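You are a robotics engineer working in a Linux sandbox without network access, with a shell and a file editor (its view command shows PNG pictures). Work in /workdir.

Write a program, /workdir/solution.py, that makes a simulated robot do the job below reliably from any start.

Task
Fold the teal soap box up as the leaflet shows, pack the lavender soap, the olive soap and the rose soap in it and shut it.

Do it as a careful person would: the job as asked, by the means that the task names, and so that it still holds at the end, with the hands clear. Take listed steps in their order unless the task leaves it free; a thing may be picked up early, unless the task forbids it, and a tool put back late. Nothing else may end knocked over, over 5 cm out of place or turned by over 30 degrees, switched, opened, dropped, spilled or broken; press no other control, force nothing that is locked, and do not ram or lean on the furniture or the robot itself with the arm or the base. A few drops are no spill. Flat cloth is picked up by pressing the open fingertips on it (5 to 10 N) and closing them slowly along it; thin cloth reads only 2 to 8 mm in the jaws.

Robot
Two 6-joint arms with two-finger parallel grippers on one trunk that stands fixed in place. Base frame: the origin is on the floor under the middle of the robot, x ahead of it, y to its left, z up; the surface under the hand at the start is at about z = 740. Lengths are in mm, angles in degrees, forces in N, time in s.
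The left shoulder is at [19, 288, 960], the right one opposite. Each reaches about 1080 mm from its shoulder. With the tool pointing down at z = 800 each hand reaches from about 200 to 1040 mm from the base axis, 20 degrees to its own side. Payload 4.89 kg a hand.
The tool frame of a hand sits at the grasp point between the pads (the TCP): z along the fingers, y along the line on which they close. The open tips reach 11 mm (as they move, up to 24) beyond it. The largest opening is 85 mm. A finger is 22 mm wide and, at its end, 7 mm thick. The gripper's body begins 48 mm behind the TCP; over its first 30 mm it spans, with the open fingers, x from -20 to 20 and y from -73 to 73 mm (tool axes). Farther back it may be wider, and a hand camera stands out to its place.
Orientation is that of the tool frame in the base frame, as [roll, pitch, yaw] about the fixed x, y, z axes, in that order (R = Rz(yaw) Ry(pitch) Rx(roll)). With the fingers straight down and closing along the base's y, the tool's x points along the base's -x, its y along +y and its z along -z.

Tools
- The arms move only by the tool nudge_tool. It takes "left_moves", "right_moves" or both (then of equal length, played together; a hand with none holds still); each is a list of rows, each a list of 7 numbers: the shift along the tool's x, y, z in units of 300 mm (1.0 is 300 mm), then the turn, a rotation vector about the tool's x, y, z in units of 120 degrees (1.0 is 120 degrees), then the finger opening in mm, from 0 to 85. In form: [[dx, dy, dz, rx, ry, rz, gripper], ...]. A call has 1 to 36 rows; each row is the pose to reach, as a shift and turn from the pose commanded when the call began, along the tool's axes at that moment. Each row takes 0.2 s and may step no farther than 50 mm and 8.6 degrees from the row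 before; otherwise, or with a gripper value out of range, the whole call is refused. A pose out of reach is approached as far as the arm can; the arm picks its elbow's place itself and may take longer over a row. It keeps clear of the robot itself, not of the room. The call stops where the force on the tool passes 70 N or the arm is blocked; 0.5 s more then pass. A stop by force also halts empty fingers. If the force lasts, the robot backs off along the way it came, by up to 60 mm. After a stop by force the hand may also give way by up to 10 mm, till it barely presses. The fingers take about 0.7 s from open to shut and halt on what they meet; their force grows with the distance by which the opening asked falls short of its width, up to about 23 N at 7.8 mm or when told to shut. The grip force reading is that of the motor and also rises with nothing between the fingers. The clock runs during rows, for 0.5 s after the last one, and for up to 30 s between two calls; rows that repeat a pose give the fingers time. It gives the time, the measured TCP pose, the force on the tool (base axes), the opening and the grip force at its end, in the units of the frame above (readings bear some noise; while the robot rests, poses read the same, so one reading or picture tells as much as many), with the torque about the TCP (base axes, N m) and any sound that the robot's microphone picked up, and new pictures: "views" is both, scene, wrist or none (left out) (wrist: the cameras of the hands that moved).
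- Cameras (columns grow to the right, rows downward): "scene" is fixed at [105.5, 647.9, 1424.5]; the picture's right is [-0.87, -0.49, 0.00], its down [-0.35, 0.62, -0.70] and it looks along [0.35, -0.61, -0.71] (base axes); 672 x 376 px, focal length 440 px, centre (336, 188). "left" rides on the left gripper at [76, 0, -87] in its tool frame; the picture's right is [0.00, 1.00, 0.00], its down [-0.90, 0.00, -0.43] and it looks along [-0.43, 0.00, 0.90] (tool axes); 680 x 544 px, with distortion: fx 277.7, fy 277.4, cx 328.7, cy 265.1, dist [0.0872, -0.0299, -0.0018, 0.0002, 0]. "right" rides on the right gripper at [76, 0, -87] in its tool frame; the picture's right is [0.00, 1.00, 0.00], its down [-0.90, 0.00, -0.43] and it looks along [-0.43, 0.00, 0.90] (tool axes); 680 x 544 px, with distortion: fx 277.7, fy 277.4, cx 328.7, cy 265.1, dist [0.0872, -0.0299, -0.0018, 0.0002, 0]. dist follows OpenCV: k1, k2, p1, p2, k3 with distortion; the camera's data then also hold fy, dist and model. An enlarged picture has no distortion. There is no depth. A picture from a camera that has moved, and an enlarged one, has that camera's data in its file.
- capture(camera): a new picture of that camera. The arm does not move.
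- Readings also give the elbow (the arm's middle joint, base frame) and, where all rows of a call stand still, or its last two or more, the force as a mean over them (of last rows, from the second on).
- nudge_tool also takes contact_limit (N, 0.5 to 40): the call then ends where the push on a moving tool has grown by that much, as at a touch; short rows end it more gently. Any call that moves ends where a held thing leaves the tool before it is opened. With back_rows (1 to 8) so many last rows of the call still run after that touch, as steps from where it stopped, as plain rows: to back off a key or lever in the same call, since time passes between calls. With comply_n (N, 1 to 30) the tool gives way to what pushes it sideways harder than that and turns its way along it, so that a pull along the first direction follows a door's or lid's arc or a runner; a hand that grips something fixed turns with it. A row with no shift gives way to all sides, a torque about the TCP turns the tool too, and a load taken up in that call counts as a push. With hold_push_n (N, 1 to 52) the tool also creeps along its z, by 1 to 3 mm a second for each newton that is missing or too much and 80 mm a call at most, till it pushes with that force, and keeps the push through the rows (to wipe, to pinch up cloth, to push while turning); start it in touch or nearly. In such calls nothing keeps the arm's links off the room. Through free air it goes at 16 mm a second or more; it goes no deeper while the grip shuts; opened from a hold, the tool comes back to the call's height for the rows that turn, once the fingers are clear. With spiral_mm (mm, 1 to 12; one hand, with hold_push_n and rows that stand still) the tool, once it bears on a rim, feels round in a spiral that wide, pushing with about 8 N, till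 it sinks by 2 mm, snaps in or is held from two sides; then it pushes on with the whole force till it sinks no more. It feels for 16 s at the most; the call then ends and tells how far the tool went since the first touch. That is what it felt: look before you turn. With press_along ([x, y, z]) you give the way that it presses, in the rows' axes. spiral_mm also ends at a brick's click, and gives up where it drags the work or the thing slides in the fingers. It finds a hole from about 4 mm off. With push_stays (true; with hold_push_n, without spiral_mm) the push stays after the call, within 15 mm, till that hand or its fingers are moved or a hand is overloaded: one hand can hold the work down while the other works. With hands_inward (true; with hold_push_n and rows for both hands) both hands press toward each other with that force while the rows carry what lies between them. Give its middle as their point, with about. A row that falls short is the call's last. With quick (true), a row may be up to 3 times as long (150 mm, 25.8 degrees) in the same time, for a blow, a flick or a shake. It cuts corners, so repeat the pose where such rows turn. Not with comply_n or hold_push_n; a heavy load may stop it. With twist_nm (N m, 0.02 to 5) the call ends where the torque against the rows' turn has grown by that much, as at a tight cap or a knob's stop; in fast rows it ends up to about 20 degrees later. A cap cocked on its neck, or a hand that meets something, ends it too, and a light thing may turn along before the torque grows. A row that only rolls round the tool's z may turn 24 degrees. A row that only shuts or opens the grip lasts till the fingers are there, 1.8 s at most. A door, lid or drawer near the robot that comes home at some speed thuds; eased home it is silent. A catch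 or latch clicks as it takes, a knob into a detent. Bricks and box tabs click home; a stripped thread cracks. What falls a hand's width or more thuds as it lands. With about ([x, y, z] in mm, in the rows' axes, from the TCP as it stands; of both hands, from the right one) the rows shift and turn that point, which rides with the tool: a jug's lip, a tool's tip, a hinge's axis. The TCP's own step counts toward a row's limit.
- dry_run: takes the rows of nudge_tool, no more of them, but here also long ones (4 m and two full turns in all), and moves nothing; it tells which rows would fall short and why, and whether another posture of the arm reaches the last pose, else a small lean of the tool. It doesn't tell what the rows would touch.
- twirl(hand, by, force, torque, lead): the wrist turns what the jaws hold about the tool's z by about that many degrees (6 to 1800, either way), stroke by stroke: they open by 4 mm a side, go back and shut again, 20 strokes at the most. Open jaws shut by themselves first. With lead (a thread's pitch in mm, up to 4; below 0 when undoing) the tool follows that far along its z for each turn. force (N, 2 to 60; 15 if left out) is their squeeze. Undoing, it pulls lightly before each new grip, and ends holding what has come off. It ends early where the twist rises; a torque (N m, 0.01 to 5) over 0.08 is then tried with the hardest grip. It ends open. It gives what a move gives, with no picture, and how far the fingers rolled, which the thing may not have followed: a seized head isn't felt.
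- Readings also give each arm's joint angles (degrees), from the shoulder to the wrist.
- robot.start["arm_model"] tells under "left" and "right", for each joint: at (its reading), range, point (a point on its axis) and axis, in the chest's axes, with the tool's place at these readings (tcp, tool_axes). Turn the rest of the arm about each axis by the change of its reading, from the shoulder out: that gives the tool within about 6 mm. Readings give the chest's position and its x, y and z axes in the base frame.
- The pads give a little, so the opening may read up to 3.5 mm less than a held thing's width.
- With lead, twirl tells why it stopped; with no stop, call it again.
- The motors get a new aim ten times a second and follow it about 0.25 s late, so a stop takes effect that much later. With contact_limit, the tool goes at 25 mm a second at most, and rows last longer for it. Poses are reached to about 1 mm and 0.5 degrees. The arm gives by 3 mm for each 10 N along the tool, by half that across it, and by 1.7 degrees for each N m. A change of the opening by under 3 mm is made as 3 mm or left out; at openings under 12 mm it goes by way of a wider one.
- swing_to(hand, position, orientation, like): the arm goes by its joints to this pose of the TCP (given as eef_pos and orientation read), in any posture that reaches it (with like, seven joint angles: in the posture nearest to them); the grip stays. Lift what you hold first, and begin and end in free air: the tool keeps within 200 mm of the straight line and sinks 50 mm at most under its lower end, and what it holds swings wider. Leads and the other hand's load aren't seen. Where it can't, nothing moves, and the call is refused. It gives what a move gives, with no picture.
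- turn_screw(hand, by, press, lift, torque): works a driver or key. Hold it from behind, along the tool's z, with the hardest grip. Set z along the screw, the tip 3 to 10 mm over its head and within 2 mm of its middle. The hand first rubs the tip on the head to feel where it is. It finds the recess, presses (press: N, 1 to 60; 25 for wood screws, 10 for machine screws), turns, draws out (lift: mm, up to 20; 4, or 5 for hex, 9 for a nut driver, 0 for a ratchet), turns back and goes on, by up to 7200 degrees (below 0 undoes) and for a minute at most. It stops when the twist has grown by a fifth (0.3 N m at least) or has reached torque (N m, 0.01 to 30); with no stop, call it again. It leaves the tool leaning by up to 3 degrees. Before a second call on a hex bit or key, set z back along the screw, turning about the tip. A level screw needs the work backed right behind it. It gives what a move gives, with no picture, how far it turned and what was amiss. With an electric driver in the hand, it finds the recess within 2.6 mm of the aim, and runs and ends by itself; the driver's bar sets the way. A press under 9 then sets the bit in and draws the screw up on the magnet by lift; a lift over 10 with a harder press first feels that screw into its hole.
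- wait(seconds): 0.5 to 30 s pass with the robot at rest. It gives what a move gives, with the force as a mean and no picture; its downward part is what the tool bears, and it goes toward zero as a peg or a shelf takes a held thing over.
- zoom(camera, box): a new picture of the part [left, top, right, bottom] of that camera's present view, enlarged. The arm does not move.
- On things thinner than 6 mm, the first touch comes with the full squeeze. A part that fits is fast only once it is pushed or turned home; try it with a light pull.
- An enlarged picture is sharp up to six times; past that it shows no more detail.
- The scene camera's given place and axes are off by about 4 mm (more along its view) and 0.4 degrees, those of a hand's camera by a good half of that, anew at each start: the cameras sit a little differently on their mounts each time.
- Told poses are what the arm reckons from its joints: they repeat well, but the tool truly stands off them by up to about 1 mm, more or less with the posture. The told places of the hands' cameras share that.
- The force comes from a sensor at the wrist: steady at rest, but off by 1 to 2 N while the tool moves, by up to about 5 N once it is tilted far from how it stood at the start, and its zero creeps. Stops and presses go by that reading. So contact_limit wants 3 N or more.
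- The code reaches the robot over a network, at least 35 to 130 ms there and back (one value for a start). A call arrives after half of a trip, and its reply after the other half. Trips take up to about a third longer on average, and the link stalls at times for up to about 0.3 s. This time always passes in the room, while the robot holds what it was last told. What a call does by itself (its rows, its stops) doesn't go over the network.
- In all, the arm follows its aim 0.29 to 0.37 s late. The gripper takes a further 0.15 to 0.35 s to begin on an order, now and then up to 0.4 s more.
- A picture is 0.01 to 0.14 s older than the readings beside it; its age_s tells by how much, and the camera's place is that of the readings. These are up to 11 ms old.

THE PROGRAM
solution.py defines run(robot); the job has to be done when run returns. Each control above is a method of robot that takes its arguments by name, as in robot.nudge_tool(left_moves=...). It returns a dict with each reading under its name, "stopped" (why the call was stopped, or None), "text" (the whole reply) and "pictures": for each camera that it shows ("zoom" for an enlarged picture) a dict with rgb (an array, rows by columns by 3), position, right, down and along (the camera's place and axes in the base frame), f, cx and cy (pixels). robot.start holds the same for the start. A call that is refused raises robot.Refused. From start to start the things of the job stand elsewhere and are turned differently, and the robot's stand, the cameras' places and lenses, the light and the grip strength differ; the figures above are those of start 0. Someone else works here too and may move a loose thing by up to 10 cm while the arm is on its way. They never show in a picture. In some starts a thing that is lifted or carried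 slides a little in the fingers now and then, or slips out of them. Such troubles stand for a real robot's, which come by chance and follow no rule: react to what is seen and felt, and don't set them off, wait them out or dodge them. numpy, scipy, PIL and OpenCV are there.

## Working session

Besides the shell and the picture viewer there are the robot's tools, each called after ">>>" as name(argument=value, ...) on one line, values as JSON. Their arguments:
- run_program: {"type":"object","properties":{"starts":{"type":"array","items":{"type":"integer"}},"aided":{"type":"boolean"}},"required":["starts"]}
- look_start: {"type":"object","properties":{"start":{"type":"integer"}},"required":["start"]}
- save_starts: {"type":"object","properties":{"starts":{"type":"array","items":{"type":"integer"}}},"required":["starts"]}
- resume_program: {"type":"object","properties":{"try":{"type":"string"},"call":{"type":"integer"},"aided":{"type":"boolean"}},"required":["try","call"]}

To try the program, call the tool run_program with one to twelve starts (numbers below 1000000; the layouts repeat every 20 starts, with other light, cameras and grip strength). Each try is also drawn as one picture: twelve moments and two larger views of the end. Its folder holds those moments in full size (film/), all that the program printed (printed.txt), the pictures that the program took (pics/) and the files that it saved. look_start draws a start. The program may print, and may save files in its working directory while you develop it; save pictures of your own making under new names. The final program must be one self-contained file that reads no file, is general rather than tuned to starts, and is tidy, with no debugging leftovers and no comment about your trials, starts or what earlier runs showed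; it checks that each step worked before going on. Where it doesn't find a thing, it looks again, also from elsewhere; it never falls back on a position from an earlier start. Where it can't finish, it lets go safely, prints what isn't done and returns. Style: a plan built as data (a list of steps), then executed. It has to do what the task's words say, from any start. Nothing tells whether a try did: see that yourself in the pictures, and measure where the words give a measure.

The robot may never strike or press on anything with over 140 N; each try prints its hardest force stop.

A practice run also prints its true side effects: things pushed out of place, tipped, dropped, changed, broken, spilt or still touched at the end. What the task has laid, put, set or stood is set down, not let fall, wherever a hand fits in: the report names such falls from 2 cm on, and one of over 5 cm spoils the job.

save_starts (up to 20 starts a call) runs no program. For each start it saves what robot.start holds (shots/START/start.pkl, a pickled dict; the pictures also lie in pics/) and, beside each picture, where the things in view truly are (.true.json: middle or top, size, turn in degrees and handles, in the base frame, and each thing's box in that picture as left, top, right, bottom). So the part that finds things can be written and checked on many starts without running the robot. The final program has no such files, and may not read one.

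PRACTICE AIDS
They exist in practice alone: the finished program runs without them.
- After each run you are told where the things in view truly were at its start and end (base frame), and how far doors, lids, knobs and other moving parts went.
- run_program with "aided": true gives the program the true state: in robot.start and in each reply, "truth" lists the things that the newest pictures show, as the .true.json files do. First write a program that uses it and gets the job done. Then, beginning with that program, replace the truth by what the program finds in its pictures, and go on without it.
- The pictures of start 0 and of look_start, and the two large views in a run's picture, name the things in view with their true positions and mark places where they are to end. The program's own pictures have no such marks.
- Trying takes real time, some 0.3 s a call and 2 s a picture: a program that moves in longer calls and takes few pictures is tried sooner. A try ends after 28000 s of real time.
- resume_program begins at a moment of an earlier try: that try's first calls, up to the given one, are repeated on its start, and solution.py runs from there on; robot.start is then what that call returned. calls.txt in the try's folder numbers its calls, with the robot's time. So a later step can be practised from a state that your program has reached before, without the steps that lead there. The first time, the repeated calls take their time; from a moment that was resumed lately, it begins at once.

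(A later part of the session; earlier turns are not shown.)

```bash
cd /workdir && cat src/e_steps.py src/f_plan.py
```

```text
# ---------------------------------------------------------------- the job's state, and looking

class Job:
    def __init__(self, robot):
        self.rig, self.box = Rig(robot), Box()
        self.room, self.soaps = None, {}

    def park(self, *hands):
        """Take hands up to where they are clear of the box and their cameras overlook it."""
        rig = self.rig
        rig.frame = self.box.pose
        for hand in hands:
            if rig.tip(hand)[2] < 100:
                rig.lift(hand, 110)
        at_the_lid = self.box.angles["inner wall"] > 60
        away = {"left": 290 if at_the_lid else 200, "right": -160}
        rig.move_both({hand: [Way((0, away[hand], 230), crosswise(hand, 15))] for hand in hands}, step=40, rest=2)

    def look(self, *hands, crease=None):
        """Fit the box to new pictures, after measuring a crease that has just been worked on."""
        views = [self.rig.view(hand) for hand in hands]
        if crease:
            self.box.measure(views, crease)
        self.box.fit(views)
        self.rig.frame = self.box.pose
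        if self.box.agreement(views) < 0.55:
            raise Trouble("the box does not look as expected")
        return views

    def find_box(self):
        self.park(*HANDS)
        views = [self.rig.view(hand) for hand in HANDS]
        search_box(self.box, views)
        self.rig.frame = self.box.pose
        if self.box.agreement(views) < 0.55:
            raise Trouble("the box is not to be seen")
        self.note_soaps(views)

    def note_soaps(self, views):
        spotted = {name: spot_soap(name, views) for name in SOAPS}
        self.soaps.update({name: pose for name, pose in spotted.items() if pose is not None})
        return spotted

    def overview(self, stations):
        """Pictures from high over the table, with the hands at these distances from the robot."""
        rig, views = self.rig, []
        rig.frame = BASE_FRAME
        rig.move_both({hand: [Way((*rig.tip(hand)[:2], 450))] for hand in HANDS}, step=40)
        for x in stations:
            rig.move_both({"left": [Way((x, 260, 450), fingers_down())],
                           "right": [Way((x, -200, 450), fingers_down())]}, step=40, rest=2)
            views += [rig.view(hand) for hand in HANDS]
        return views

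    def hold(self, hand, x, y, lean=25, force=28):
        """Pin the box to the table with one hand's fingertips."""
        rig = self.rig
        here = rig.tip(hand)
        if here[2] < 20 and np.linalg.norm(here[:2] - (x, y)) < 8:
            return rig.press(hand, force)
        height = 25 if here[2] < 20 and np.linalg.norm(here[:2] - (x, y)) < 50 else 100
        if here[2] < height:
            rig.lift(hand, height)
        rig.move(hand, Way((x, y, height), crosswise(hand, lean), 0))
        if rig.feel(hand, Way((x, y, 4 + lean / 6)), limit=7, step=5) and rig.tip(hand)[2] > 14:
            raise Trouble("something lies where the box is to be held")
        rig.press(hand, force)


def survey(job):
    """Find the blank, the soaps and the free table, and calibrate the cameras on the blank."""
    rig, box = job.rig, job.box
    rig.mounts.update({hand: np.zeros(6) for hand in HANDS})
    views = job.overview((440, 640))
    search_box(box, views)
    if box.agreement(views) < 0.3:
        raise Trouble("the blank is not to be seen")
    rig.frame = box.pose
    rig.move_both({hand: [Way((40, 30 + 190 * OWN_SIDE[hand], 280), fingers_down())] for hand in HANDS},
                  step=40, rest=2)
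    views += [rig.view(hand) for hand in HANDS]
    job.park(*HANDS)
    views += [rig.view(hand) for hand in HANDS]
    box.fit(views, mounts=rig.mounts)
    if min(box.agreement(views[:4]), box.agreement(views[4:])) < 0.7:
        raise Trouble("the pictures of the blank disagree")
    job.note_soaps(views)
    job.room = Room(views, box, job.soaps)


def make_room(job, *stages):
    """Slide the box under two fingertips to where the hands can get at its edges."""
    rig, box, room = job.rig, job.box, job.room
    spots = {"right": -35, "left": 200}

    def shortfall(pose, margin):
        return sum(room.shortfall(needs, pose[:2], pose[2], job.soaps.values(), margin) * weight
                   for needs, weight in zip(stages, (1, 0.2))) + 0.3 * max(abs(pose[2]) - 15, 0)

    job.find_box()
    for _ in range(5):
        goal = room.best_place(box, stages, job.soaps.values())
        if shortfall(box.pose, 3) <= shortfall(goal, 3) + 1:
            break
        rig.move("left", Way((0, 290, 230), crosswise("left")))
        for hand, y in spots.items():
            job.hold(hand, 0, y, lean=0, force=DRAG_FORCE)
        heights = {hand: rig.tip(hand)[2] for hand in HANDS}
        rig.frame = goal
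        rig.move_both({hand: [Way((0, y, heights[hand]), crosswise(hand))] for hand, y in spots.items()},
                      step=6, rest=2, hold_push_n=DRAG_FORCE, may_stop=True)
        log("   drag",goal,rig.force("left"),rig.force("right"),rig.tip("left"),rig.tip("right"))
        job.find_box(); log("   got",box.pose,[room.shortfall(n, box.pose[:2], box.pose[2], job.soaps.values()) for n in stages])
    if room.shortfall(stages[0], box.pose[:2], box.pose[2], job.soaps.values()) > 8:
        raise Trouble("there is no room to work round the box")


DRAG_FORCE = 12


# ---------------------------------------------------------------- folding

# The section of two shut fingertips across their pads: (out from the middle, up from the tip).
TIP_SECTION = np.array([(0, 0), (6, 0), (11, 6), (12.5, 9)])
SET_PER_DEGREE = 0.63
CREASE_SECONDS = 8


def section(origin, out):
    """Turns (distance out from a crease, height) into a point of the box frame."""
    return lambda distance, height: np.array([*np.add(origin, np.multiply(out, distance)), height])


def prise(rig, hand, at, length, axes, angle, push=12.0, linger=0):
    """Lift a flat panel off the table by pushing on its cut edge along the arc that it takes."""
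    outward = at(1, 0) - at(0, 0)
    rig.move(hand, Way(at(length + 14, 90), axes, 0), Way(at(length + 14, 30)))
    heights = (10, 6, 3, 2, 1, 0, -1, -2, -3, -4, -5)
    touched = rig.feel(hand, *(Way(at(length + 14, height)) for height in heights), step=5)
    floor = rig.tip(hand)[2]
    if not touched or floor > 1.8:
        raise Trouble("the table beside the panel is not where it should be")
    aim = length + 4
    rig.move(hand, Way(at(length + 9, floor)), Way(at(aim, floor - 0.7)), step=1.5, rest=2)
    for _ in range(6):
        missing = push - rig.force(hand) @ outward
        if missing < 1.5:
            break
        aim -= np.clip(missing / 2.6, 0.6, 2.5)
        rig.move(hand, Way(at(aim, floor - 0.7)), step=1.5, rest=2)
    else:
        raise Trouble("the panel's edge is not felt")
    edge = (rig.tip(hand) - at(0, 0)) @ outward

    def arc(angle, overlap):
        cos, sin = polar(angle)
        return Way(at(edge - length + (length - overlap) * cos, floor + (length - overlap) * sin))

    rig.move(hand, *(arc(a, edge - aim) for a in np.arange(2.5, angle + 1, 2.5)), rest=2)
    if linger:
        rig.wait(linger)
    rig.move(hand, *map(arc, np.linspace(angle, 10, 8), np.linspace(edge - aim, -8, 8)),
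             Way(at(length + 22, 8)), step=8)


def behind_panel(at, length, angle):
    """The way of the shut fingers that holds a panel at that angle from outside."""
    along, normal = polar(angle), polar(angle - 90)
    if angle <= 90:
        return Way(at(12.5 + length * along[0] + HALF_CARD * along[1], max(1, length * along[1] - 16.6)))
    corners = TIP_SECTION[1:] * (-1, 1)
    contact = (0, HALF_CARD) + (length - 11.5) * along + HALF_CARD * normal
    return Way(at(*(contact - corners[np.argmin(corners @ normal)])))


def push_over(rig, hand, at, length, axes, angle, linger):
    """Push a panel that already stands off the table to that angle, and let it spring back."""
    if rig.tip(hand)[2] > 30:
        rig.move(hand, Way(at(length + 22, 90), axes, 0), Way(at(length + 22, 8)))
    rig.move(hand, Way(at(length + 22, 1)), *(behind_panel(at, length, a) for a in np.linspace(15, angle, 20)),
             step=8, rest=2)
    if linger:
        rig.wait(linger)
    rig.move(hand, *(behind_panel(at, length, a) for a in np.linspace(angle, 0.4 * angle, 8)), step=12)


def stand_up(job, name, station, axes, bend, wanted, linger=CREASE_SECONDS):
    """Overbend a panel with the left hand until it rests within the wanted range of angles."""
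    panel = PANELS[name]
    at = section(panel.hinge + station * np.abs(panel.out[::-1]), panel.out)
    length = ((panel.outline - panel.hinge) @ panel.out).max()
    for _ in range(3):
        if job.box.angles[name] < 17:
            prise(job.rig, "left", at, length, axes, 60, linger=3)
        push_over(job.rig, "left", at, length, axes, bend, linger)
        job.park("left")
        job.look("left", crease=name)
        angle = job.box.angles[name]
        if angle >= wanted[0]:
            break
        if angle > wanted[0] - 25:
            bend = min(bend + (wanted[0] + 2 - angle) / SET_PER_DEGREE, 172)
    if not wanted[0] - 3 <= angle <= wanted[1]:
        raise Trouble(f"the {name} rests at {angle:.0f} degrees")


def fold_side(job, end):
    job.hold("right", -20 * ENDS[end], -30)
    job.look("left")
    job.box.angles.update({f"{end} front ear": -14.0, f"{end} back ear": -14.0})
    stand_up(job, f"{end} side", 10, crosswise("left"), 160, (85, 96))


def fold_ear(job, end, row):
    """Sweep an ear inward with one finger and pinch it toward its side to set the crease."""
    rig, name = job.rig, f"{end} {row} ear"
    hand = "left" if row == "back" else "right"
    sign, row_sign = ENDS[end], OWN_SIDE[hand]

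    def way(pad, along, opening, height=12):
        return Way((sign * (101.5 + pad + opening / 2), row_sign * (68.2 + along), height),
                   crosswise(hand, 8), opening)

    if rig.tip(hand)[2] < 100:
        job.park(hand)
    job.hold(OTHER[hand], -20 * sign, -30 * row_sign)
    job.look(hand, crease=name)
    gap = 22
    for _ in range(3):
        outside = 30 + 0.9 * max(0, -job.box.angles[name])
        rig.move(hand, way(outside, 36, 0, 90), way(outside, 36, 0))
        rig.move(hand, way(10, 36, 0), way(-8, 32, 20), way(-20, 22, 40), way(-28, 10, 55), way(-30, -5, 55),
                 way(-28, -18, 55), way(-24, -28, 50), step=6)
        rig.move(hand, *map(way, np.linspace(-24, 2 - gap, 5)[1:], [-28] * 4, np.linspace(50, gap, 5)[1:]), rest=3)
        rig.wait(CREASE_SECONDS)
        rig.move(hand, way(-24, -26, 34), way(-30, -15, 42), way(-32, 0, 48), way(-32, 15, 50), way(-30, 30, 50),
                 step=8)
        job.park(hand)
        job.look(hand, crease=name)
        angle = job.box.angles[name]
        if angle >= 80:
            break
        gap -= 3 if angle > 60 else 0
    if not 75 <= angle <= 108:
        raise Trouble(f"the {name} rests at {angle:.0f} degrees")


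def raise_front_wall(job):
    """Crease the top of the front wall, then push the wall upright by the panel beyond it."""
    rig, box = job.rig, job.box
    job.hold("left", 0, 0)
    job.look("right")
    if box.angles["front wall"] < 20:
        prise(rig, "right", section((0, -119), (0, -1)), 48, fingers_down(), 65, push=14, linger=CREASE_SECONDS)
        rig.lift("right", 60)

    def way(distance, height):
        return Way((0, -81 - distance, height - 5.5), crosswise("right", 30), 0)

    def arc(angles):
        return [way(*(60.5 * polar(angle) + (0, HALF_CARD))) for angle in angles]

    rig.move("right", way(113, 50), way(108, 12))
    rig.move("right", way(88, 12), way(73, 16), *arc(np.linspace(24, 105, 11)), step=5, rest=2)
    rig.wait(CREASE_SECONDS)
    rig.move("right", *arc((90, 75, 60, 45)), way(68, 50), step=10)
    job.park("right")
    box.angles.update({"wall top": 27.0, "inner wall": 1.5})
    job.look("right", crease="front wall")
    if not 35 < box.angles["front wall"] < 75:
        raise Trouble("the front wall has not come up")


def tuck_inner_wall(job):
    """Roll the inner wall over the ears with one finger while the other backs the front wall."""
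    rig, box = job.rig, job.box

    def finger(front, top, inner, distance):
        normal = polar(270 - front - top - inner)
        contact = ((-71.5, HALF_CARD) + 45.1 * polar(180 - front) + 6.6 * polar(180 - front - top)
                   + distance * polar(180 - front - top - inner) + HALF_CARD * normal)
        return contact - TIP_SECTION[np.argmin(TIP_SECTION @ normal)]

    def way(spot, opening=48):
        return Way((0, spot[0] - opening / 2, spot[1]), fingers_down(), opening)

    def pinching(inner):
        spot = finger(90, 90, inner, 28 + inner / 90 * 8)
        return way(spot, spot[0] + 73 + 8 * max(0, (50 - inner) / 30))

    job.hold("left", 0, 45, lean=32)
    job.look("right")
    y, z = finger(min(35, box.angles["front wall"] - 12), 28, 2, 28)
    rig.move("right", way((y - 10, 130)), way((y - 10, z)))
    rig.move("right", *map(way, (finger(a, 22 + 8 * a / 45, 8, 29) for a in np.linspace(45, 90, 7))), step=5, rest=2)
    rig.move("right", *map(way, (finger(90, top, 10, 28) for top in np.linspace(45, 90, 6))), step=4, rest=2)
    rig.move("right", *map(pinching, range(20, 91, 10)), step=2, rest=3, may_stop=True)
    rig.move("right", Way((0, -68.2, 9), opening=0), rest=5)
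    rig.move("right", Way((0, -68.2, 9), opening=30), rest=5)
    job.park("right")
    box.angles.update({"front wall": 90.0, "wall top": 76.0, "inner wall": 103.0,
                       **{f"{end} {part}": 89.0 for end in ENDS for part in ("side", "front ear")}})
    job.look("right")


def click_tabs(job):
    """Press the top of the front wall until the tabs have clicked into their slots."""
    rig, clicks = job.rig, 0
    for x, force in ((0, 20), (-55, 28), (55, 28), (0, 40)):
        rig.move("right", Way((x, -68, 90), crosswise("right"), 0), Way((x, -68, 55)))
        rig.press("right", force, stays=False, rest=12)
        clicks += rig.reply["text"].count("click")
        rig.lift("right", 90)
        if clicks >= 2:
            break
    job.box.angles.update({"front wall": 90.0, "wall top": 85.0, "inner wall": 95.0})
    job.park(*HANDS)
    job.look(*HANDS)
    if clicks < 2:
        raise Trouble("the tabs have not clicked home")


def fold_wing(job, end):
    job.hold("right", -15 * ENDS[end], 135)
    job.look("left")
    stand_up(job, f"{end} wing", 200, crosswise("left"), 160, (88, 104))


def crease_flap(job):
    """The flap is only bent to a right angle: what spring is left in it holds the lid shut."""
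    job.hold("right", 15, 135)
    job.look("left")
    stand_up(job, "flap", 0, fingers_down(), 92, (35, 65), linger=0)


def under_lid(back, lid, distance, lean):
    """The way of the left fingertips against the lid's outer face, that far from its crease."""
    normal = polar(back + lid - 90)
    stand_off = HALF_CARD + 4 + 7 * abs(polar(-lean) @ normal) - 4 * (polar(90 - lean) @ normal)
    spot = (71.5, HALF_CARD) + 45.2 * polar(back) + distance * polar(back + lid) + stand_off * normal
    return Way((0, *spot), crosswise("left", lean), 0)


def raise_lid(distance=108):
    """The ways that take the lid, from behind, up to where the back wall stands."""
    return [Way((0, 300, 45), crosswise("left", 45), 0), Way((0, 255, 42)),
            *(under_lid(back, 3, distance, np.interp(back, (45, 90), (45, 25))) for back in np.linspace(30, 90, 9))]


def raise_back_wall(job):
    """Lift the lid by a wing, then push it upright from behind to set the back wall's crease."""
    rig, box = job.rig, job.box
    hinge = np.array([0, 71.5, HALF_CARD])

    def at_wing(angle, opening, pull=0.0, off=0.0):
        tilt = turn((1, 0, 0), angle)
        axes = tilt @ crosswise("left", 32)
        return Way(hinge + tilt @ ((-97, 198 + pull, 16) - hinge) - off * axes[:, 2], axes, opening)

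    job.hold("right", 0, -15)
    job.look("left")
    now = box.angles["back wall"]
    if now < 20:
        rig.move("left", at_wing(now, 20, off=110), at_wing(now, 20))
        rig.move("left", at_wing(now, 0), rest=4)
        try:
            rig.move("left", *(at_wing(angle, 0, pull=1) for angle in np.linspace(now + 4, 58, 12)), rest=2)
            rig.wait(6)
            rig.move("left", *(at_wing(angle, 0, pull=0.5) for angle in np.linspace(54, 28, 6)), rest=1)
        finally:
            rig.move("left", Way(opening=20), rest=3)
            rig.move("left", Way(rig.tip("left") - 70 * rig.axes("left")[:, 2]))
        job.park("left")
        job.look("left", crease="back wall")
        if box.angles["back wall"] < 20:
            raise Trouble("the lid has not come up")
    rig.move("left", raise_lid()[0])
    rig.move("left", *raise_lid()[1:], under_lid(90, 8, 108, 24), step=10, rest=2)
    rig.wait(CREASE_SECONDS)
    rig.move("left", *raise_lid()[::-1], step=15)
    job.park("left")
    job.look("left", crease="back wall")
    if box.angles["back wall"] < 35:
        raise Trouble("the back wall has not come up")


# ---------------------------------------------------------------- packing and shutting

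def approach_soap(job, name):
    """Bring the open right hand over a soap, looking until it is seen to lie still there."""
    rig = job.rig
    for _ in range(5):
        if name not in job.soaps:
            job.note_soaps(job.overview((440, 640)))
            job.park(*HANDS)
            continue
        x, y, yaw = expected = job.soaps.pop(name)
        rig.frame = np.array([x, y, yaw % 180 - 90])
        rig.move("right", Way((0, 0, 130), fingers_down(), 82), step=35, rest=2)
        seen = job.note_soaps([rig.view("right")])[name]
        if seen is not None and np.linalg.norm(seen[:2] - expected[:2]) < 12:
            rig.frame = np.array([*seen[:2], rig.frame[2] + (seen[2] - rig.frame[2]) % 180 - 90])
            return
    raise Trouble(f"the {name} soap is not to be found")


def pack(job, name, slot):
    rig = job.rig
    job.park("right")
    job.note_soaps(job.look(*HANDS))
    approach_soap(job, name)
    rig.move("right", Way((0, 0, 40), fingers_down()))
    if rig.feel("right", Way((0, 0, 5)), limit=6, step=5):
        raise Trouble(f"the fingers do not fit round the {name} soap")
    rig.move("right", Way((0, 0, 2), opening=60), rest=5)
    if abs(rig.gap("right") - SOAP_SIZE[0]) > 4.5:
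        raise Trouble(f"the {name} soap is not in the hand")
    rig.move("right", Way((0, 0, 60)))
    rig.frame = job.box.pose
    rig.move("right", Way((slot, 0, 60), fingers_down()), Way((slot, 0, 14)))
    rig.feel("right", Way((slot, 0, -2)))
    rig.move("right", Way(opening=78), rest=3)
    job.park("right")
    seen = job.note_soaps(job.look("right"))[name]
    log("   soap", seen if seen is None else (seen[:2]-job.box.pose[:2]) @ turn(UP, job.box.pose[2])[:2,:2])


def shut(job):
    """Bring the lid down with the left hand while the right steers the flap in behind the front wall."""
    rig, box = job.rig, job.box

    def lid_at(rise):
        return under_lid(90.5, 89.5 - rise, 64 + rise / 10, 42)

    def guide(y, height):
        return Way((0, y - 11, height), crosswise("right"), 0)

    job.park(*HANDS)
    job.look(*HANDS)
    rig.move("right", Way((0, -62, 100), crosswise("right", 40), 0), Way((0, -61, 57)))
    rig.press("right", 20)
    rig.move("left", raise_lid()[0])
    rig.move("left", *raise_lid()[1:], under_lid(90.5, 12, 95, 32), under_lid(90.5, 24, 75, 40), lid_at(55), lid_at(45),
             step=10, rest=2)
    peek(job, "45")
    rig.lift("right", 75)
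    rig.move("right", Way((0, -125, 80)), guide(-105, 80))
    rig.move("left", lid_at(38), lid_at(32), lid_at(27), step=5, rest=2)
    peek(job, "27")
    rig.move("right", guide(-85, 72), guide(-70, 65), guide(-59, 60), step=6, rest=2)
    peek(job, "tuck")
    rig.move_both({"left": [lid_at(23), lid_at(19)], "right": [guide(-59, 51), guide(-59, 50.5)]}, step=2, rest=2)
    peek(job, "19")
    rig.move("left", lid_at(15), lid_at(11), step=1.5, rest=2)
    peek(job, "11")
    rig.move("right", guide(-90, 60), Way((0, -130, 120)), step=10)
    peek(job, "off")
    rig.move("left", lid_at(5), lid_at(0), lid_at(-4), step=1.5, rest=3)
    peek(job, "-4")
    rig.move("left", Way(rig.tip("left") + 10 * UP), step=3)
    box.angles.update({"back wall": 90.0, "lid": 91.0, "flap": 89.0})
    job.park(*HANDS)
    rig.wait(10)
    job.look(*HANDS, crease="lid")
    if box.angles["lid"] < 86:
        raise Trouble("the lid has sprung open")


# ---------------------------------------------------------------- the plan

Step = namedtuple("Step", "title action arguments", defaults=((),))
PLAN = [
    Step("look over the table", survey),
    Step("slide the blank to where there is room", make_room, (TRAY_NEEDS, LID_NEEDS)),
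    Step("fold the far side up", fold_side, ("far",)),
    Step("fold the near side up", fold_side, ("near",)),
    Step("fold the near back ear in", fold_ear, ("near", "back")),
    Step("fold the far back ear in", fold_ear, ("far", "back")),
    Step("fold the far front ear in", fold_ear, ("far", "front")),
    Step("fold the near front ear in", fold_ear, ("near", "front")),
    Step("raise the front wall", raise_front_wall),
    Step("tuck the inner wall in over the ears", tuck_inner_wall),
    Step("click the tabs home", click_tabs),
    Step("make room for the work on the lid", make_room, (LID_NEEDS,)),
    Step("fold the far wing up", fold_wing, ("far",)),
    Step("fold the near wing up", fold_wing, ("near",)),
    Step("crease the flap", crease_flap),
    Step("raise the back wall", raise_back_wall),
    Step("pack the lavender soap", pack, ("lavender", -57)),
    Step("pack the olive soap", pack, ("olive", 0)),
    Step("pack the rose soap", pack, ("rose", 57)),
    Step("shut the lid", shut),
]
```

```bash
cd /workdir && cat src/b_vision.py src/d_room.py
```

```text
# ---------------------------------------------------------------- pictures

CLEAR_ROWS = 300
TEAL_EDGE = -0.33


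class View:
    """A hand camera's picture.  mounts holds the shift and turn by which each camera is off."""

    def __init__(self, picture, hand, mounts):
        self.hand, self.mounts, self.lens = hand, mounts, picture
        self.told_axes = np.array([picture["right"], picture["down"], picture["along"]], float)
        self.told_eye = np.array(picture["position"], float) - TABLE * UP
        rgb = picture["rgb"].astype(np.float32)
        colour = np.log((rgb[..., [0, 2]] + 12) / (rgb[..., [1]] + 12))
        red, blue = colour[..., 0], colour[..., 1]
        woody = (red > -0.02) & (red < 0.32) & (blue > -0.5) & (blue < -0.14) & (rgb[..., 1] > 80)
        if woody.sum() < 500:
            raise Trouble("the table is not in view")
        self.colour = colour - np.median(colour[woody], 0).astype(np.float32)
        self.red = self.colour[..., 0].copy()
        self.dark = (rgb.max(2) < 75) & (self.red > TEAL_EDGE)
        gripper = cv2.morphologyEx(self.dark.astype(np.uint8), cv2.MORPH_OPEN, np.ones((9, 9)))
        self.clear = cv2.dilate(gripper, np.ones((13, 13))) == 0
        self.clear[CLEAR_ROWS:] = False

    def camera(self):
        mount = self.mounts[self.hand]
        return self.told_eye + mount[:3] @ self.told_axes, turn(mount[3:], 1) @ self.told_axes

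    def project(self, points):
        """Pixels of points; those outside the lens's field get a place off the picture."""
        eye, axes = self.camera()
        seen = (points - eye) @ axes.T
        x, y = (seen[..., i] / np.maximum(seen[..., 2], 1e-3) for i in (0, 1))
        k1, k2, p1, p2, k3 = self.lens["dist"]
        r2 = x * x + y * y
        bulge = 1 + r2 * (k1 + r2 * (k2 + r2 * k3))
        u = x * bulge + 2 * p1 * x * y + p2 * (r2 + 2 * x * x)
        v = y * bulge + p1 * (r2 + 2 * y * y) + 2 * p2 * x * y
        pixels = np.stack([self.lens["cx"] + self.lens["f"] * u, self.lens["cy"] + self.lens["fy"] * v], -1)
        return np.where((r2 < 2.2)[..., None], pixels, -50.0)

    @staticmethod
    def read(layer, pixels, order=0):
        return map_coordinates(layer, [pixels[..., 1], pixels[..., 0]], order=order)

    def kinds(self):
        """For each pixel the index of the nearest of COLOURS, or -1 where it is too dark to tell."""
        colour = cv2.GaussianBlur(self.colour, (0, 0), 0.8)
        distances = [((colour - np.float32(known)) ** 2).sum(2) for known in COLOURS.values()]
        return np.where(self.dark, -1, np.argmin(distances, 0))

    def rim_in_sight(self, frames):
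        """The rim points at which this picture should change from teal to something else."""
        eye = self.camera()[0]
        axes, shifts = (part[RIM.panel] for part in frames)
        middles = np.einsum("nij,nj->ni", axes, RIM.point) + shifts
        outs = np.einsum("nij,nj->ni", axes, RIM.out)
        faces = HALF_CARD * np.sign(((eye - middles) * axes[:, :, 2]).sum(1))
        points = middles + faces[:, None] * axes[:, :, 2]
        pixels = self.project(points)
        along = self.project(points + np.cross(axes[:, :, 2], outs)) - pixels
        normals = along[:, ::-1] * (1, -1) / (np.linalg.norm(along, axis=1, keepdims=True) + 1e-9)
        width = ((self.project(points + outs) - pixels) * normals).sum(1)
        rays = (eye - points) / np.linalg.norm(eye - points, axis=1, keepdims=True)
        cut_shows = ~RIM.creased & ((rays * outs).sum(1) > 0.5)
        against_room = np.isinf(card_along(eye, middles + 5.5 * outs, frames))
        wanted = ((cut_shows | against_room) & (card_along(eye, points, frames) > 0.99)
                  & self.read(self.clear, pixels) & (np.abs(width) > 0.1))
        index = np.flatnonzero(wanted)
        return index, faces[index], pixels[index], (normals * np.sign(width)[:, None])[index]

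    def edges_near(self, pixels, normals, span):
        """How far along each normal teal ends; NaN where it does not within span pixels."""
        offsets = np.arange(-span, span + 0.1, 0.5)
        probes = pixels[:, None] + offsets[None, :, None] * normals[:, None]
        level = self.read(self.red, probes, order=1) - TEAL_EDGE
        ends = (level[:, :-1] < 0) & (level[:, 1:] >= 0) & self.read(self.clear, probes[:, 1:])
        places = offsets[:-1] + 0.5 * level[:, :-1] / np.minimum(level[:, :-1] - level[:, 1:], -1e-6)
        best = np.argmin(np.where(ends, np.abs(places), np.inf), 1)
        return np.where(ends.any(1), places[np.arange(len(best)), best], np.nan)


class Box:
    """Where the box is believed to lie and how far each of its creases is folded."""

    def __init__(self):
        self.pose = np.zeros(3)
        self.angles = {name: 0.0 for name in PANELS if name != "base"}

    def frames(self):
        return panel_frames(self.pose, self.angles)

    def matches(self, views, span=2.5):
        """For each rim point in sight, its panel and whether the pictures bear it out."""
        frames = self.frames()
        panels, found = [], []
        for view in views:
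            index, _, pixels, normals = view.rim_in_sight(frames)
            panels.append(RIM.panel[index])
            found.append(np.isfinite(view.edges_near(pixels, normals, span)))
        return np.concatenate(panels), np.concatenate(found)

    def agreement(self, views):
        found = self.matches(views)[1]
        return found.sum() / max(len(found), 40)

    def fit(self, views, spans=(8, 4, 2.5), mounts=None):
        """Fit the pose, the folded creases and, if given, the cameras' mounts to the pictures."""
        creases = [name for name, angle in self.angles.items() if angle]
        hands = list(mounts or ())
        first = np.concatenate([self.pose, [self.angles[name] for name in creases], np.zeros(6 * len(hands))])
        spread = np.concatenate([[50] * 3, [4] * len(creases), ([2.5] * 3 + [0.25] * 3) * len(hands)])

        def adopt(values):
            self.pose = values[:3].copy()
            self.angles.update(zip(creases, values[3:]))
            for hand, mount in zip(hands, values[3 + len(creases):].reshape(-1, 6)):
                mounts[hand] = mount.copy()

        def misfit(values):
            adopt(values)
            axes, shifts = self.frames()
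            errors = [(values - first) / spread]
            for view, panel, local, seen, normals in sightings:
                points = np.einsum("nij,nj->ni", axes[panel], local) + shifts[panel]
                error = ((view.project(points) - seen) * normals).sum(1)
                errors.append(error / np.sqrt(1 + np.abs(error) * 6 / span))
            return np.concatenate(errors)

        values = first
        for span in spans:
            sightings = []
            for view in views:
                index, faces, pixels, normals = view.rim_in_sight(self.frames())
                offsets = view.edges_near(pixels, normals, span)
                found = np.isfinite(offsets)
                local = RIM.point[index] + faces[:, None] * UP
                seen = pixels + offsets[:, None] * normals
                sightings.append((view, RIM.panel[index][found], local[found], seen[found], normals[found]))
            values = least_squares(misfit, values, max_nfev=8, x_scale=np.minimum(spread, 3)).x
            adopt(values)

    def measure(self, views, name, lowest=-12, highest=135):
        """Find the angle of one crease anywhere in its range."""
        def score(angle):
            self.angles[name] = angle
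            found = self.matches(views, 2.0)[1]
            return 2 * found.sum() - len(found)

        self.angles[name] = max(np.arange(lowest + 0.5, highest, 2.5), key=score)
        self.fit(views, spans=(3, 2))
        return self.angles[name]


# ---------------------------------------------------------------- the table from above

CELL = 4.0
MAP_X, MAP_Y = np.arange(100, 1000, CELL), np.arange(-700, 800, CELL)


def kind_maps(views, height=0.0):
    """For each picture, the kind of colour seen at each cell of the table; -2 where unseen."""
    cells = grid(MAP_X, MAP_Y)
    points = np.dstack([cells, np.full(cells.shape[:2], height)])
    maps = []
    for view in views:
        pixels = view.project(points)
        maps.append(np.where(view.read(view.clear, pixels), view.read(view.kinds(), pixels), -2))
    return np.array(maps)


def is_kind(kinds, *names):
    return np.isin(kinds, [list(COLOURS).index(name) for name in names])


def to_cells(points):
    return (np.asarray(points)[..., :2] - (MAP_X[0], MAP_Y[0])) / CELL


def paint(shape, polygons):
    """A map of the cells inside any of the polygons, which are given in cells."""
    mask = np.zeros(shape, np.uint8)
    for polygon in polygons:
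        cv2.fillConvexPoly(mask, np.int32(np.round(polygon[:, ::-1] * 8)), 1, shift=3)
    return mask


def search_box(box, views):
    """Look over the whole table for the box in its present shape and fit it there."""
    maps = kind_maps(views)
    teal, seen = is_kind(maps, "teal").sum(0), (maps > -2).sum(0)
    votes = np.where(seen > 0, 2 * teal / np.maximum(seen, 1) - 1, 0).astype(np.float32)
    radius = int(320 / CELL)
    padded = np.pad(votes, radius)
    best = -np.inf
    for yaw in np.arange(-90, 90, 3.0):
        corners = [part[:, :2] / CELL + radius for part in panel_corners((0, 0, yaw), box.angles)]
        shape = paint((2 * radius + 1,) * 2, corners).astype(np.float32)
        _, score, _, (column, row) = cv2.minMaxLoc(cv2.matchTemplate(padded, shape, cv2.TM_CCORR))
        if score > best:
            best, box.pose = score, np.array([MAP_X[row], MAP_Y[column], yaw])
    box.fit(views, spans=(20, 12, 8, 4, 2.5))


# ---------------------------------------------------------------- soaps, and room to work

def soap_outline(pose, spacing=6.0):
    half = SOAP_SIZE[:2] / 2
    corners = half * [(-1, -1), (1, -1), (1, 1), (-1, 1), (-1, -1)]
    sides = [np.linspace(a, b, int(np.linalg.norm(b - a) / spacing)) for a, b in zip(corners, corners[1:])]
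    return placed(np.vstack(sides), pose)


def spot_soap(name, views):
    """The pose of a soap that lies flat, from the picture that shows it best; None if none does."""
    ways = polar(np.arange(0, 360, 15.0))
    corners = (SOAP_SIZE[:2] / 2 - 4) * [(-1, -1), (1, -1), (1, 1), (-1, 1)]
    found = []
    for view in views:
        eye = view.camera()[0]
        mask = is_kind(view.kinds(), name) & view.clear
        mask = cv2.morphologyEx(mask.astype(np.uint8), cv2.MORPH_OPEN, np.ones((3, 3)))
        cells = grid(MAP_X, MAP_Y)
        seen = view.read(mask, view.project(np.dstack([cells, np.full(cells.shape[:2], 15.0)])))
        heaps = cv2.blur(seen.astype(np.float32), (17, 17))
        if heaps.max() < 0.15:
            continue
        middle = cells[np.unravel_index(np.argmax(cv2.GaussianBlur(heaps, (0, 0), 3)), heaps.shape)]
        near = middle + grid(*[np.arange(-60, 60, 0.7)] * 2).reshape(-1, 2)
        points = near[view.read(mask, view.project(np.c_[near, np.full(len(near), 15.0)])) > 0]
        extents = np.percentile(points @ ways, 99.7, axis=0)

        def misfit(values):
            top = placed(corners, values[:3])
            foot = top + (eye[:2] - top) * 11 / (eye[2] - 4)
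            return (np.vstack([top, foot]) @ ways).max(0) + 3 + values[3] - extents

        x, y = np.linalg.eigh(np.cov(points.T))[1][:, 1]
        fit = least_squares(misfit, [*points.mean(0), np.degrees(np.arctan2(y, x)), 0])
        error = np.sqrt(np.mean(fit.fun ** 2)) + abs(fit.x[3]) / 2
        if error < 3.0:
            found.append((error + np.linalg.norm(eye - (*middle, 0)) / 150, fit.x[:3]))
    return min(found, key=lambda entry: entry[0])[1] if found else None


def box_rim(box, pose, lowest=-5.0):
    """The box's rim points from that height up, seen from above."""
    axes, shifts = (part[RIM.panel] for part in panel_frames(pose, box.angles))
    points = np.einsum("nij,nj->ni", axes, RIM.point) + shifts
    return points[points[:, 2] > lowest, :2]


# What each stage of the work needs round the box.  hands: places with the room wanted there from
# tall things and from soaps.  feet: places where a finger stands on the table.  wrists: places
# over which a wrist comes nearest to the robot.
Needs = namedtuple("Needs", "hands feet wrists")
TRAY_NEEDS = Needs(
    hands=np.array([(160, 10, 54, 34), (-160, 10, 54, 34), (145, 104, 50, 30), (-145, 104, 50, 30),
                    (145, -104, 50, 30), (-145, -104, 50, 30), (0, -190, 70, 40), (0, -280, 75, 0)]),
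    feet=np.array([(-171, 10)]), wrists=np.array([(-169, 10), (-145, 143), (-145, -143), (0, -337)]))
LID_NEEDS = Needs(
    hands=np.array([(150, 200, 50, 34), (-150, 200, 50, 34), (0, 300, 75, 40), (0, 400, 80, 0),
                    (0, -200, 75, 0), (60, 0, 65, 0)]),
    feet=np.array([(-158, 200)]), wrists=np.array([(-156, 200), (-97, 355), (0, 308), (0, 520)]))
PEDESTALS = np.array([(60, 420), (60, -420)])
PEDESTAL_RADIUS = 274


class Room:
    """The table's near edge, and how far each place on the table is from anything tall."""

    def __init__(self, views, box, soaps):
        maps = kind_maps(views)
        seen = (maps > -2).sum(0)
        bare = (2 * is_kind(maps, "table").sum(0) >= seen) & (seen > 0)
        known = [to_cells(part) for part in panel_corners(box.pose, box.angles)]
        known = cv2.dilate(paint(bare.shape, known), np.ones((5, 5)))
        for pose in soaps.values():
            known |= cv2.dilate(paint(bare.shape, [to_cells(soap_outline(pose))]), np.ones((11, 11)))
        free = cv2.medianBlur((bare | (known > 0)).astype(np.uint8), 3)
        abreast = np.abs(MAP_Y - box.pose[1]) < 350
        self.edge = MAP_X[np.argmax(free[:, abreast].mean(1) > 0.6)]
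        free[MAP_X < self.edge + 20] = 1
        self.distances = cv2.distanceTransform(free, cv2.DIST_L2, 5) * CELL - CELL / 2

    def from_tall(self, points):
        return map_coordinates(self.distances, np.moveaxis(to_cells(points), -1, 0), order=1)

    @staticmethod
    def from_soaps(points, soaps):
        distances = np.full(np.shape(points)[:-1], 500.0)
        for pose in soaps:
            beyond = np.abs((points - pose[:2]) @ turn(UP, pose[2])[:2, :2]) - SOAP_SIZE[:2] / 2
            distances = np.minimum(distances, np.linalg.norm(np.maximum(beyond, 0), axis=-1))
        return distances

    @staticmethod
    def from_pedestals(points):
        return np.linalg.norm(points[..., None, :] - PEDESTALS, axis=-1).min(-1) - PEDESTAL_RADIUS

    def shortfall(self, needs, places, yaw, soaps, margin=0.0):
        """By how many mm the hands would be cramped with the box at each of these places."""
        hands, feet, wrists = (places[..., None, :] + placed(part[:, :2], (0, 0, yaw)) for part in needs)
        wants = [needs.hands[:, 2] - self.from_tall(hands), needs.hands[:, 3] - self.from_soaps(hands, soaps),
                 self.edge - feet[..., 0], -self.from_pedestals(wrists)]
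        return np.maximum(np.concatenate(wants, -1).max(-1) + margin, 0)

    def can_slide(self, rim, start, goal, soaps):
        def gap(share):
            points = placed(rim, start + share * (goal - start))
            return min(self.from_tall(points).min(), self.from_soaps(points, soaps).min())

        return gap(1) > 12 and all(gap(share) > min(gap(0) - 2 + 16 * share, 12) for share in np.arange(1, 16) / 16)

    def best_place(self, box, stages, soaps):
        """The best pose for these stages, the first above all, that the box can be slid to in one go."""
        places = grid(np.arange(340, 700, 4.0), np.arange(-120, 380, 8.0)).reshape(-1, 2)
        yaws = np.arange(-33, 34, 3.0)
        costs = np.array([
            sum(self.shortfall(needs, places, yaw, soaps, margin=12) * weight for needs, weight in zip(stages, (1, 0.2)))
            + 0.02 * np.maximum(places[:, 1] - 120, 0) + 0.2 * max(abs(yaw) - 9, 0)
            + 0.02 * np.linalg.norm(places - box.pose[:2], axis=1) + 0.03 * abs(yaw - box.pose[2]) for yaw in yaws])
        rim = box_rim(box, (0, 0, 0))[::4]
        for index in np.argsort(costs, axis=None)[:40000:2]:
            row, column = np.unravel_index(index, costs.shape)
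            goal = np.array([*places[column], yaws[row]])
            if self.can_slide(rim, box.pose, goal, soaps):
                return goal
        return box.pose
```

```bash
cd /workdir && cat dev/harness.py dev/all.py dev/mk.sh dev/last.sh dev/off.py; cat dev/ops2.py; ls runs | tail -8
```

```text
import pickle, time, traceback
np.set_printoptions(precision=1, suppress=True, linewidth=200)
LOG = open('log.txt', 'w')
def log(*a): print(*a, file=LOG, flush=True)
def short(n): return n.replace('teal soap box ', '')
TRUE_NAMES = {'front wall':'front wall','wall top':'wall top','inner wall':'inner wall','back wall':'back wall','lid':'lid','lid flap':'flap'}
for e, w in (('near','left'),('far','right')):
    TRUE_NAMES.update({f'{w} side':f'{e} side', f'{w} front ear':f'{e} front ear', f'{w} back ear':f'{e} back ear', f'{w} lid wing':f'{e} wing'})
def abbr(n): return n if n in ('lid','flap') else ''.join(w[0] for w in n.split()) if n not in('front wall',) else 'FW'
def true_state(reply):
    T = {t['name']: t for t in reply.get('truth', [])}
    b = T.get('teal soap box'); pose = None
    ax = [np.array(t['axis']) for n, t in T.items() if n[14:] in ('back wall','lid','lid flap')] + [-np.array(t['axis']) for n, t in T.items() if n[14:] in ('front wall','inner wall','wall top')]
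    if b: pose = np.array([*b['centre'][:2], np.degrees(np.arctan2(ax[0][1], ax[0][0])) if ax else b['yaw']])
    return pose, {TRUE_NAMES[short(n)]: t['now'] for n, t in T.items() if 'now' in t}, T

STATE = {'truth': {}, 'n': 0}
_view = Rig.view
def _v(self, hand):
    r = self.robot.capture(camera=hand)
    STATE['last'] = r; STATE['n'] += 1
    pose, ang, T = true_state(r); STATE['truth'].update(ang)
    if pose is not None: STATE['pose'] = pose
    v = View(r['pictures'][hand], hand, self.mounts); v.true = (pose, ang, T)
    return v
Rig.view = _v
_look = Job.look
def _l(self, *hands, crease=None):
    before = (self.box.pose.copy(), dict(self.box.angles)); got = []
    keep = self.rig.view
    self.rig.view = lambda h: got.append(keep(h)) or got[-1]
    try: return _look(self, *hands, crease=crease)
    finally:
        del self.rig.view
        pickle.dump(dict(before=before, crease=crease, mounts=self.rig.mounts, views=[(v.hand, v.lens, v.true) for v in got], truth=dict(STATE['truth'])), open('look%03d.pkl' % STATE['n'], 'wb'))
        tr = STATE['truth']; A = self.box.angles
        s = '  L%d %.2f' % (STATE['n'], self.box.agreement(got))
        if 'pose' in STATE: s += ' e%s' % (self.box.pose - STATE['pose'])
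        if crease: s += ' %s=%.0f/%s' % (abbr(crease), A[crease], tr.get(crease))
        s += ' ' + ' '.join('%s%.0f/%.0f' % (abbr(n), A[n], tr[n]) for n in A if n != crease and n in tr and abs(A[n] - tr[n]) > 4 and any(n in v.true[1] for v in got))
        log(s)
Job.look = _l
PEEK = True
def peek(job, tag, hand='right', only=('lid', 'flap', 'back wall')):
    if not PEEK: return
    g = job.rig; pose, ang, T = true_state(g.robot.capture(camera=hand))
    log('   ', tag, *['%s%s F%s' % (h[0], g.tip(h), g.force(h)) for h in HANDS], {abbr(n): ang.get(n) for n in only}, pose if pose is None else pose[:2])
_both = Rig.move_both
def _b(self, ways, **kw):
    try: return _both(self, ways, **kw)
    finally:
        extra = [l for l in self.reply['text'].split('\n') if not l.startswith(('clock', 'left_', 'right_', 'chest', 'left joints', 'right joints', 'stops so far', 'stopped'))]
        if extra: log('   text:', extra)
        if self.reply['stopped'] and 'changed by as much' not in self.reply['stopped']: log('   ', self.reply['stopped'][:110])
        for h in ways:
            f = np.linalg.norm(self.force(h))
            if f > 32 and 'hold_push_n' not in kw: log('    force', h, self.force(h), self.tip(h))
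Rig.move_both = _b
def dev_run(robot, first=0, last=99, state=None):
    job = Job(robot)
    if state: job.box, job.room, job.soaps, m, job.rig.opening = pickle.load(open(state, 'rb')); job.rig.mounts.update(m); job.rig.frame = job.box.pose
    for i, step in enumerate(PLAN):
        if not first <= i <= last: continue
        log(i, step.title, 't%.0f' % job.rig.reply['clock'], job.box.pose)
        pickle.dump((dict(pose=job.box.pose, angles=job.box.angles), job.soaps, job.rig.mounts, job.rig.opening), open('state%02d.pkl' % i, 'wb'))
        try: step.action(job, *step.arguments)
        except Trouble as e:
            log('TROUBLE', e); break
        except Exception: log(traceback.format_exc()); break
    log('end', {abbr(n): a for n, a in STATE['truth'].items()})
    return job
def run(robot): dev_run(robot)
#!/bin/bash
cd /workdir; cat "$@" > solution.py; python3 -m py_compile solution.py
#!/bin/bash
n=${1:-$(ls /workdir/runs | tail -1 | cut -c1-3)}
for d in /workdir/runs/${n}*; do echo "== $(basename $d)"; sed "s/  */ /g; s/'//g; s/\[ /[/g; s/np.float64//g" $d/log.txt | cut -c1-230; done
import sys,pickle,time,glob,os; sys.path.insert(0,'/workdir/dev')
exec(''.join(open(f).read() for f in sorted(glob.glob('/workdir/src/[a-d]_*.py'))))
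from lay import truth,boxpose,rect
np.set_printoptions(precision=2,suppress=True,linewidth=200)
def e2(a): return np.array([np.cos(np.radians(a)),np.sin(np.radians(a))])
def prise2(g,h,hinge,out,L,R,amax=50,N=12,wait=0,only=None):
    hinge=np.array([*hinge,0.]); out=np.array([*out,0.]); up=np.array([0,0,1.])
    P=lambda r,z: hinge+out*r+up*z
    g.go(**{h:[(P(L+14,70),R,0),(P(L+14,3),)]})
    g.go(**{h:[(P(L+14,-5),)]},contact_limit=4,step=1); z=g.tip(h)[2]
    r=L+4
    g.go(**{h:[(P(L+9,z),),(P(r,z-0.7),)]},step=1.5,hold=2)
    for k in range(6):
        f=g.F(h)@out
        if f>N-1.5: break
        r-=min(2.5,max(0.6,(N-f)/2.6)); g.go(**{h:[(P(r,z-0.7),)]},step=1.5,hold=2)
    g.show('edge')
    e=(g.tip(h)-hinge)@out; d=e-r
    A=lambda t,d:(P(e+L*(np.cos(t)-1)-d*np.cos(t),z+(L-d)*np.sin(t)),)
    g.go(**{h:[A(t,d) for t in np.radians(np.arange(2.5,amax+1,2.5))]},hold=2); g.show('arc')
    if only: g.truth([h],only)
    if wait: g.r=g.robot.wait(seconds=wait)
    g.go(**{h:[A(np.radians(a),dd) for a,dd in zip(np.linspace(amax,10,8),np.linspace(d,-8,8))]+[(P(L+22,8),)]},step=8)
    if only: g.truth([h],only)

def front2(g,h,only):
    R=nat(h,0,-30); c=np.array([0,9.5,5.5])
    W=lambda y,z:(np.array([0,y,z])-c,)
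    A=lambda a,r=61:(-71.5-r*e2(a)[0],1.4+r*e2(a)[1])
    lift(g,h,60)
    g.go(**{h:[(W(-185,50)[0],R,0),W(-180,12)]})
    for pts in ([(-160,12),(-145,16),A(24,62)],[A(a) for a in(32,40,48,56,64)],[A(a,60) for a in(72,80,88,96,105)]):
        g.go(**{h:[W(*p) for p in pts]},step=5,hold=2); g.show('p2'); g.truth([h],only)
    g.r=g.robot.wait(seconds=8)
    g.go(**{h:[W(*A(a,60)) for a in (90,75,60,45)]+[W(-140,50)]},step=10); g.truth([h],only)
PROF=np.array([(0,0),(6,0),(11,6),(12.5,9)])
def qpt(a,b,c,d):
    psi=a+b+c; U=lambda t:np.array([-1,1])*e2(t)
    n=U(psi-90); k=PROF[np.argmin(PROF@n)]
    return np.array([-71.5,1.4])+45.1*U(a)+6.6*U(a+b)+d*U(psi)+1.4*n-k
def front3(g,h,only):
    R=ori(0,0,0)
    def W(q,op): return ((0,q[0]-op/2,q[1]),R,op)
    q=qpt(35,28,2,28)
    g.go(**{h:[W((q[0]-10,120),48),W((q[0]-10,q[1]),48)]})
    g.go(**{h:[W(qpt(a,30+(a-45)/45*8,8,29),48) for a in np.linspace(45,90,7)]},step=5,hold=2); g.show('A'); g.truth([h],only)
    g.go(**{h:[W(qpt(90,b,10,28),48) for b in np.linspace(45,90,6)]},step=4,hold=2); g.show('B'); g.truth([h],only)
    for cs in ((20,30,40),(50,60,70),(80,90)):
        P=[]
        for c in cs:
            q=qpt(90,90,c,28+c/90*8); P.append(W(q,q[0]+73+8*max(0,(50-c)/30)))
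        g.go(**{h:P},step=2,hold=3); g.show('C%d'%c); log(g.r[h+'_gripper_width'],g.r[h+'_grip_force']); g.truth([h],only)
    g.go(**{h:[((0,-68.2,9),R,0)]},hold=5); g.show('sq'); log(g.r[h+'_gripper_width'],g.r[h+'_grip_force']); g.truth([h],only)
    g.go(**{h:[((0,-68.2,9),R,30)]},hold=5); g.truth([h],only)
027_start4
027_start6
028_start15
028_start6
029_start6
030_start6
031_start13
031_start15
```

```bash
cd /workdir && dev/last.sh 031 | cut -c1-260
```

```text
== 031_start13
0 look over the table t0 [0. 0. 0.]
1 slide the blank to where there is room t15 [361.1 157.6 -19.6]
 drag [384. 120. -27.] [-5.7 1.5 10.9] [-3.8 2.1 11.4] [-1.3 200.5 3.1] [-1. -33.3 2.8]
 got [381.4 128.9 -23.9] [(7.088628794885551), (27.60673713684082)]
 drag [380. 112. -27.] [-4.9 2.2 10.8] [-0.5 5.7 11.3] [0.1 201.1 2.8] [-0.4 -33.3 2.8]
 got [380.8 115.7 -26.2] [(0.0), (31.787137985229492)]
2 fold the far side up t82 [380.8 115.7 -26.2]
 L15 0.97 e[0.9 0.7 -0.2] 
 L16 0.97 e[0.5 0.4 0.1] fs=87/86.9 
3 fold the near side up t143 [380.5 116.4 -26. ]
 L17 0.97 e[0.5 -0. 0.1] 
 L18 0.96 e[0. -0. -0.2] ns=91/89.9 nfe-14/-25
4 fold the near back ear in t197 [382. 116. -26.3]
 L19 0.93 e[0.1 -0. -0.3] nbe=26/-25.2 nfe-14/-25
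 L20 0.94 e[0.4 0.3 -0.2] nbe=93/90.4 nfe-14/-25
5 fold the far back ear in t228 [382.4 116.3 -26.3]
 L21 0.95 e[0.1 -0.1 -0.3] fbe=-14/-13.1 nfe-14/-25
 L22 0.94 e[0.2 0.2 -0.3] fbe=91/90.1 nfe-14/-25
6 fold the far front ear in t261 [382.2 116.2 -26.4]
 L23 0.89 e[0.5 1.1 -0.4] ffe=-14/-13.1 
 L24 0.92 e[1.3 1.1 -0.6] ffe=88/90.0 
7 fold the near front ear in t304 [383.3 117.1 -26.6]
 L25 0.88 e[1.7 0.9 -0.1] nfe=36/-25.2 
 L26 0.92 e[1.2 1.2 -0. ] nfe=89/90.5 
8 raise the front wall t337 [384.2 117.2 -26.9]
 L27 0.92 e[1.1 1.6 -0. ] 
 L28 0.86 e[0.1 0.7 -0.3] FW=54/51.6 iw1/6 nfe86/90 ffe85/90
9 tuck the inner wall in over the ears t407 [385.1 117.7 -27.2]
 L29 0.88 e[0.2 0.8 -0.3] nfe84/90 ffe83/90
 L30 0.59 e[-6.4 -13.5 -0.3] FW91/52 wt76/56 iw103/36
10 click the tabs home t448 [379.6 103.5 -27.6]
 L32 0.53 e[-3.1 -7.9 0.2] FW84/47 wt85/55 iw95/36
TROUBLE the box does not look as expected
end {iw: 35.5, lid: 0.0, wt: 55.4, flap: 0.0, FW: 47.1, fw: 0.1, ffe: 90.0, bw: 0.0, fbe: 90.0, nw: 0.1, nfe: 90.5, nbe: 90.3, ns: 90.2, fs: 87.4}
== 031_start15
0 look over the table t0 [0. 0. 0.]
1 slide the blank to where there is room t15 [474.1 258. 14.6]
 stopped in row 3 (left hand): the force on the tool passed its limit at 70 N (the readings are from after the 
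 drag [496. 280. 0.] [-1.7 0.5 3.4] [0. 0.3 1.4] [-65.5 173.7 2.3] [-11.3 -54.2 2.8]
 got [475.3 258.9 14.3] [(27.503975892520913), (59.19026970884346)]
 drag [496. 280. 0.] [-5. -2. 11.8] [-1.6 -3. 12.2] [-0.5 199.2 2.2] [-0.1 -35.5 2.4]
 got [490.8 276.1 7.5] [(4.858373885007893), (21.74578762013988)]
 drag [496. 280. 0.] [-6. 0. 12.2] [1.1 -2.3 12.2] [-0.8 199.9 2.1] [0.6 -35.2 2.4]
 got [494.2 278.9 5.2] [(0.0), (9.638590414868588)]
 drag [496. 280. 0.] [-6.8 -1. 12.7] [2.7 -0.4 11.2] [-1. 200.1 2.1] [1.8 -34.5 2.7]
 got [495.5 279.7 3.9] [(0.0), (3.4569505205641917)]
 drag [496. 280. 0.] [-6.3 -0.1 13. ] [0.9 -0.5 11.7] [-0.2 200.2 2.1] [1.2 -34.2 2.4]
 got [496.6 280.1 3.2] [(0.0), (0.0)]
2 fold the far side up t174 [496.6 280.1 3.2]
 L21 0.98 e[-1.3 -0.8 -0.3] 
 L22 0.97 e[-1.4 -1. -0.1] fs=86/86.8 
3 fold the near side up t231 [496.6 281. 3.3]
 L23 0.97 e[-1.2 -0.4 -0.1] 
 L24 0.96 e[-0.5 -1.1 0.2] ns=88/87.7 
4 fold the near back ear in t286 [499.5 280.9 3. ]
 L25 0.94 e[-0.4 -1. 0.2] nbe=28/-16.3 
 L26 0.95 e[-0.5 -0.7 0. ] nbe=94/90.8 
5 fold the far back ear in t315 [499.5 281.3 2.9]
 L27 0.95 e[-1.4 -1. -0.1] fbe=-14/-12.8 nbe96/91
 L28 0.96 e[-1.1 -0.4 -0. ] fbe=92/90.9 nbe96/91
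6 fold the far front ear in t349 [498.9 281.6 2.8]
 L29 0.90 e[-0.9 -0.7 -0.1] ffe=-13/-12.8 nbe96/91
 L30 0.95 e[-0.4 -0.6 -0. ] ffe=89/89.2 nbe96/91
7 fold the near front ear in t390 [500.6 281.4 2.3]
 L31 0.92 e[-0.5 -0.6 0. ] nfe=36/-16.3 nbe96/91
 L32 0.95 e[-0.3 -1.1 -0.1] nfe=89/89.9 nbe96/91
8 raise the front wall t424 [500.7 281.9 2.2]
 L33 0.94 e[-0.4 -1.1 -0.1] nbe96/91
 L34 0.94 e[-1.3 -2. -0.3] FW=51/49.6 nbe96/91
9 tuck the inner wall in over the ears t495 [501.7 283. 2. ]
 L35 0.94 e[-1.3 -1.7 -0.2] nbe96/91
 stopped in row 20 (right hand): the held thing left the tool; the commanded pose is now the measured one
 L36 0.69 e[0.3 -11.2 -0.1] FW88/52 wt76/54 iw103/40 nbe96/91
10 click the tabs home t535 [503.3 273.8 1.7]
 L38 0.64 e[-0.5 -0.7 0.2] FW83/47 wt85/54 iw95/40
TROUBLE the tabs have not clicked home
end {iw: 40.4, lid: -0.0, wt: 54.1, flap: 0.0, FW: 47.4, fw: 0.1, ffe: 89.2, bw: 0.0, fbe: 90.9, nw: 0.1, nfe: 89.9, nbe: 90.8, ns: 88.3, fs: 87.3}
```

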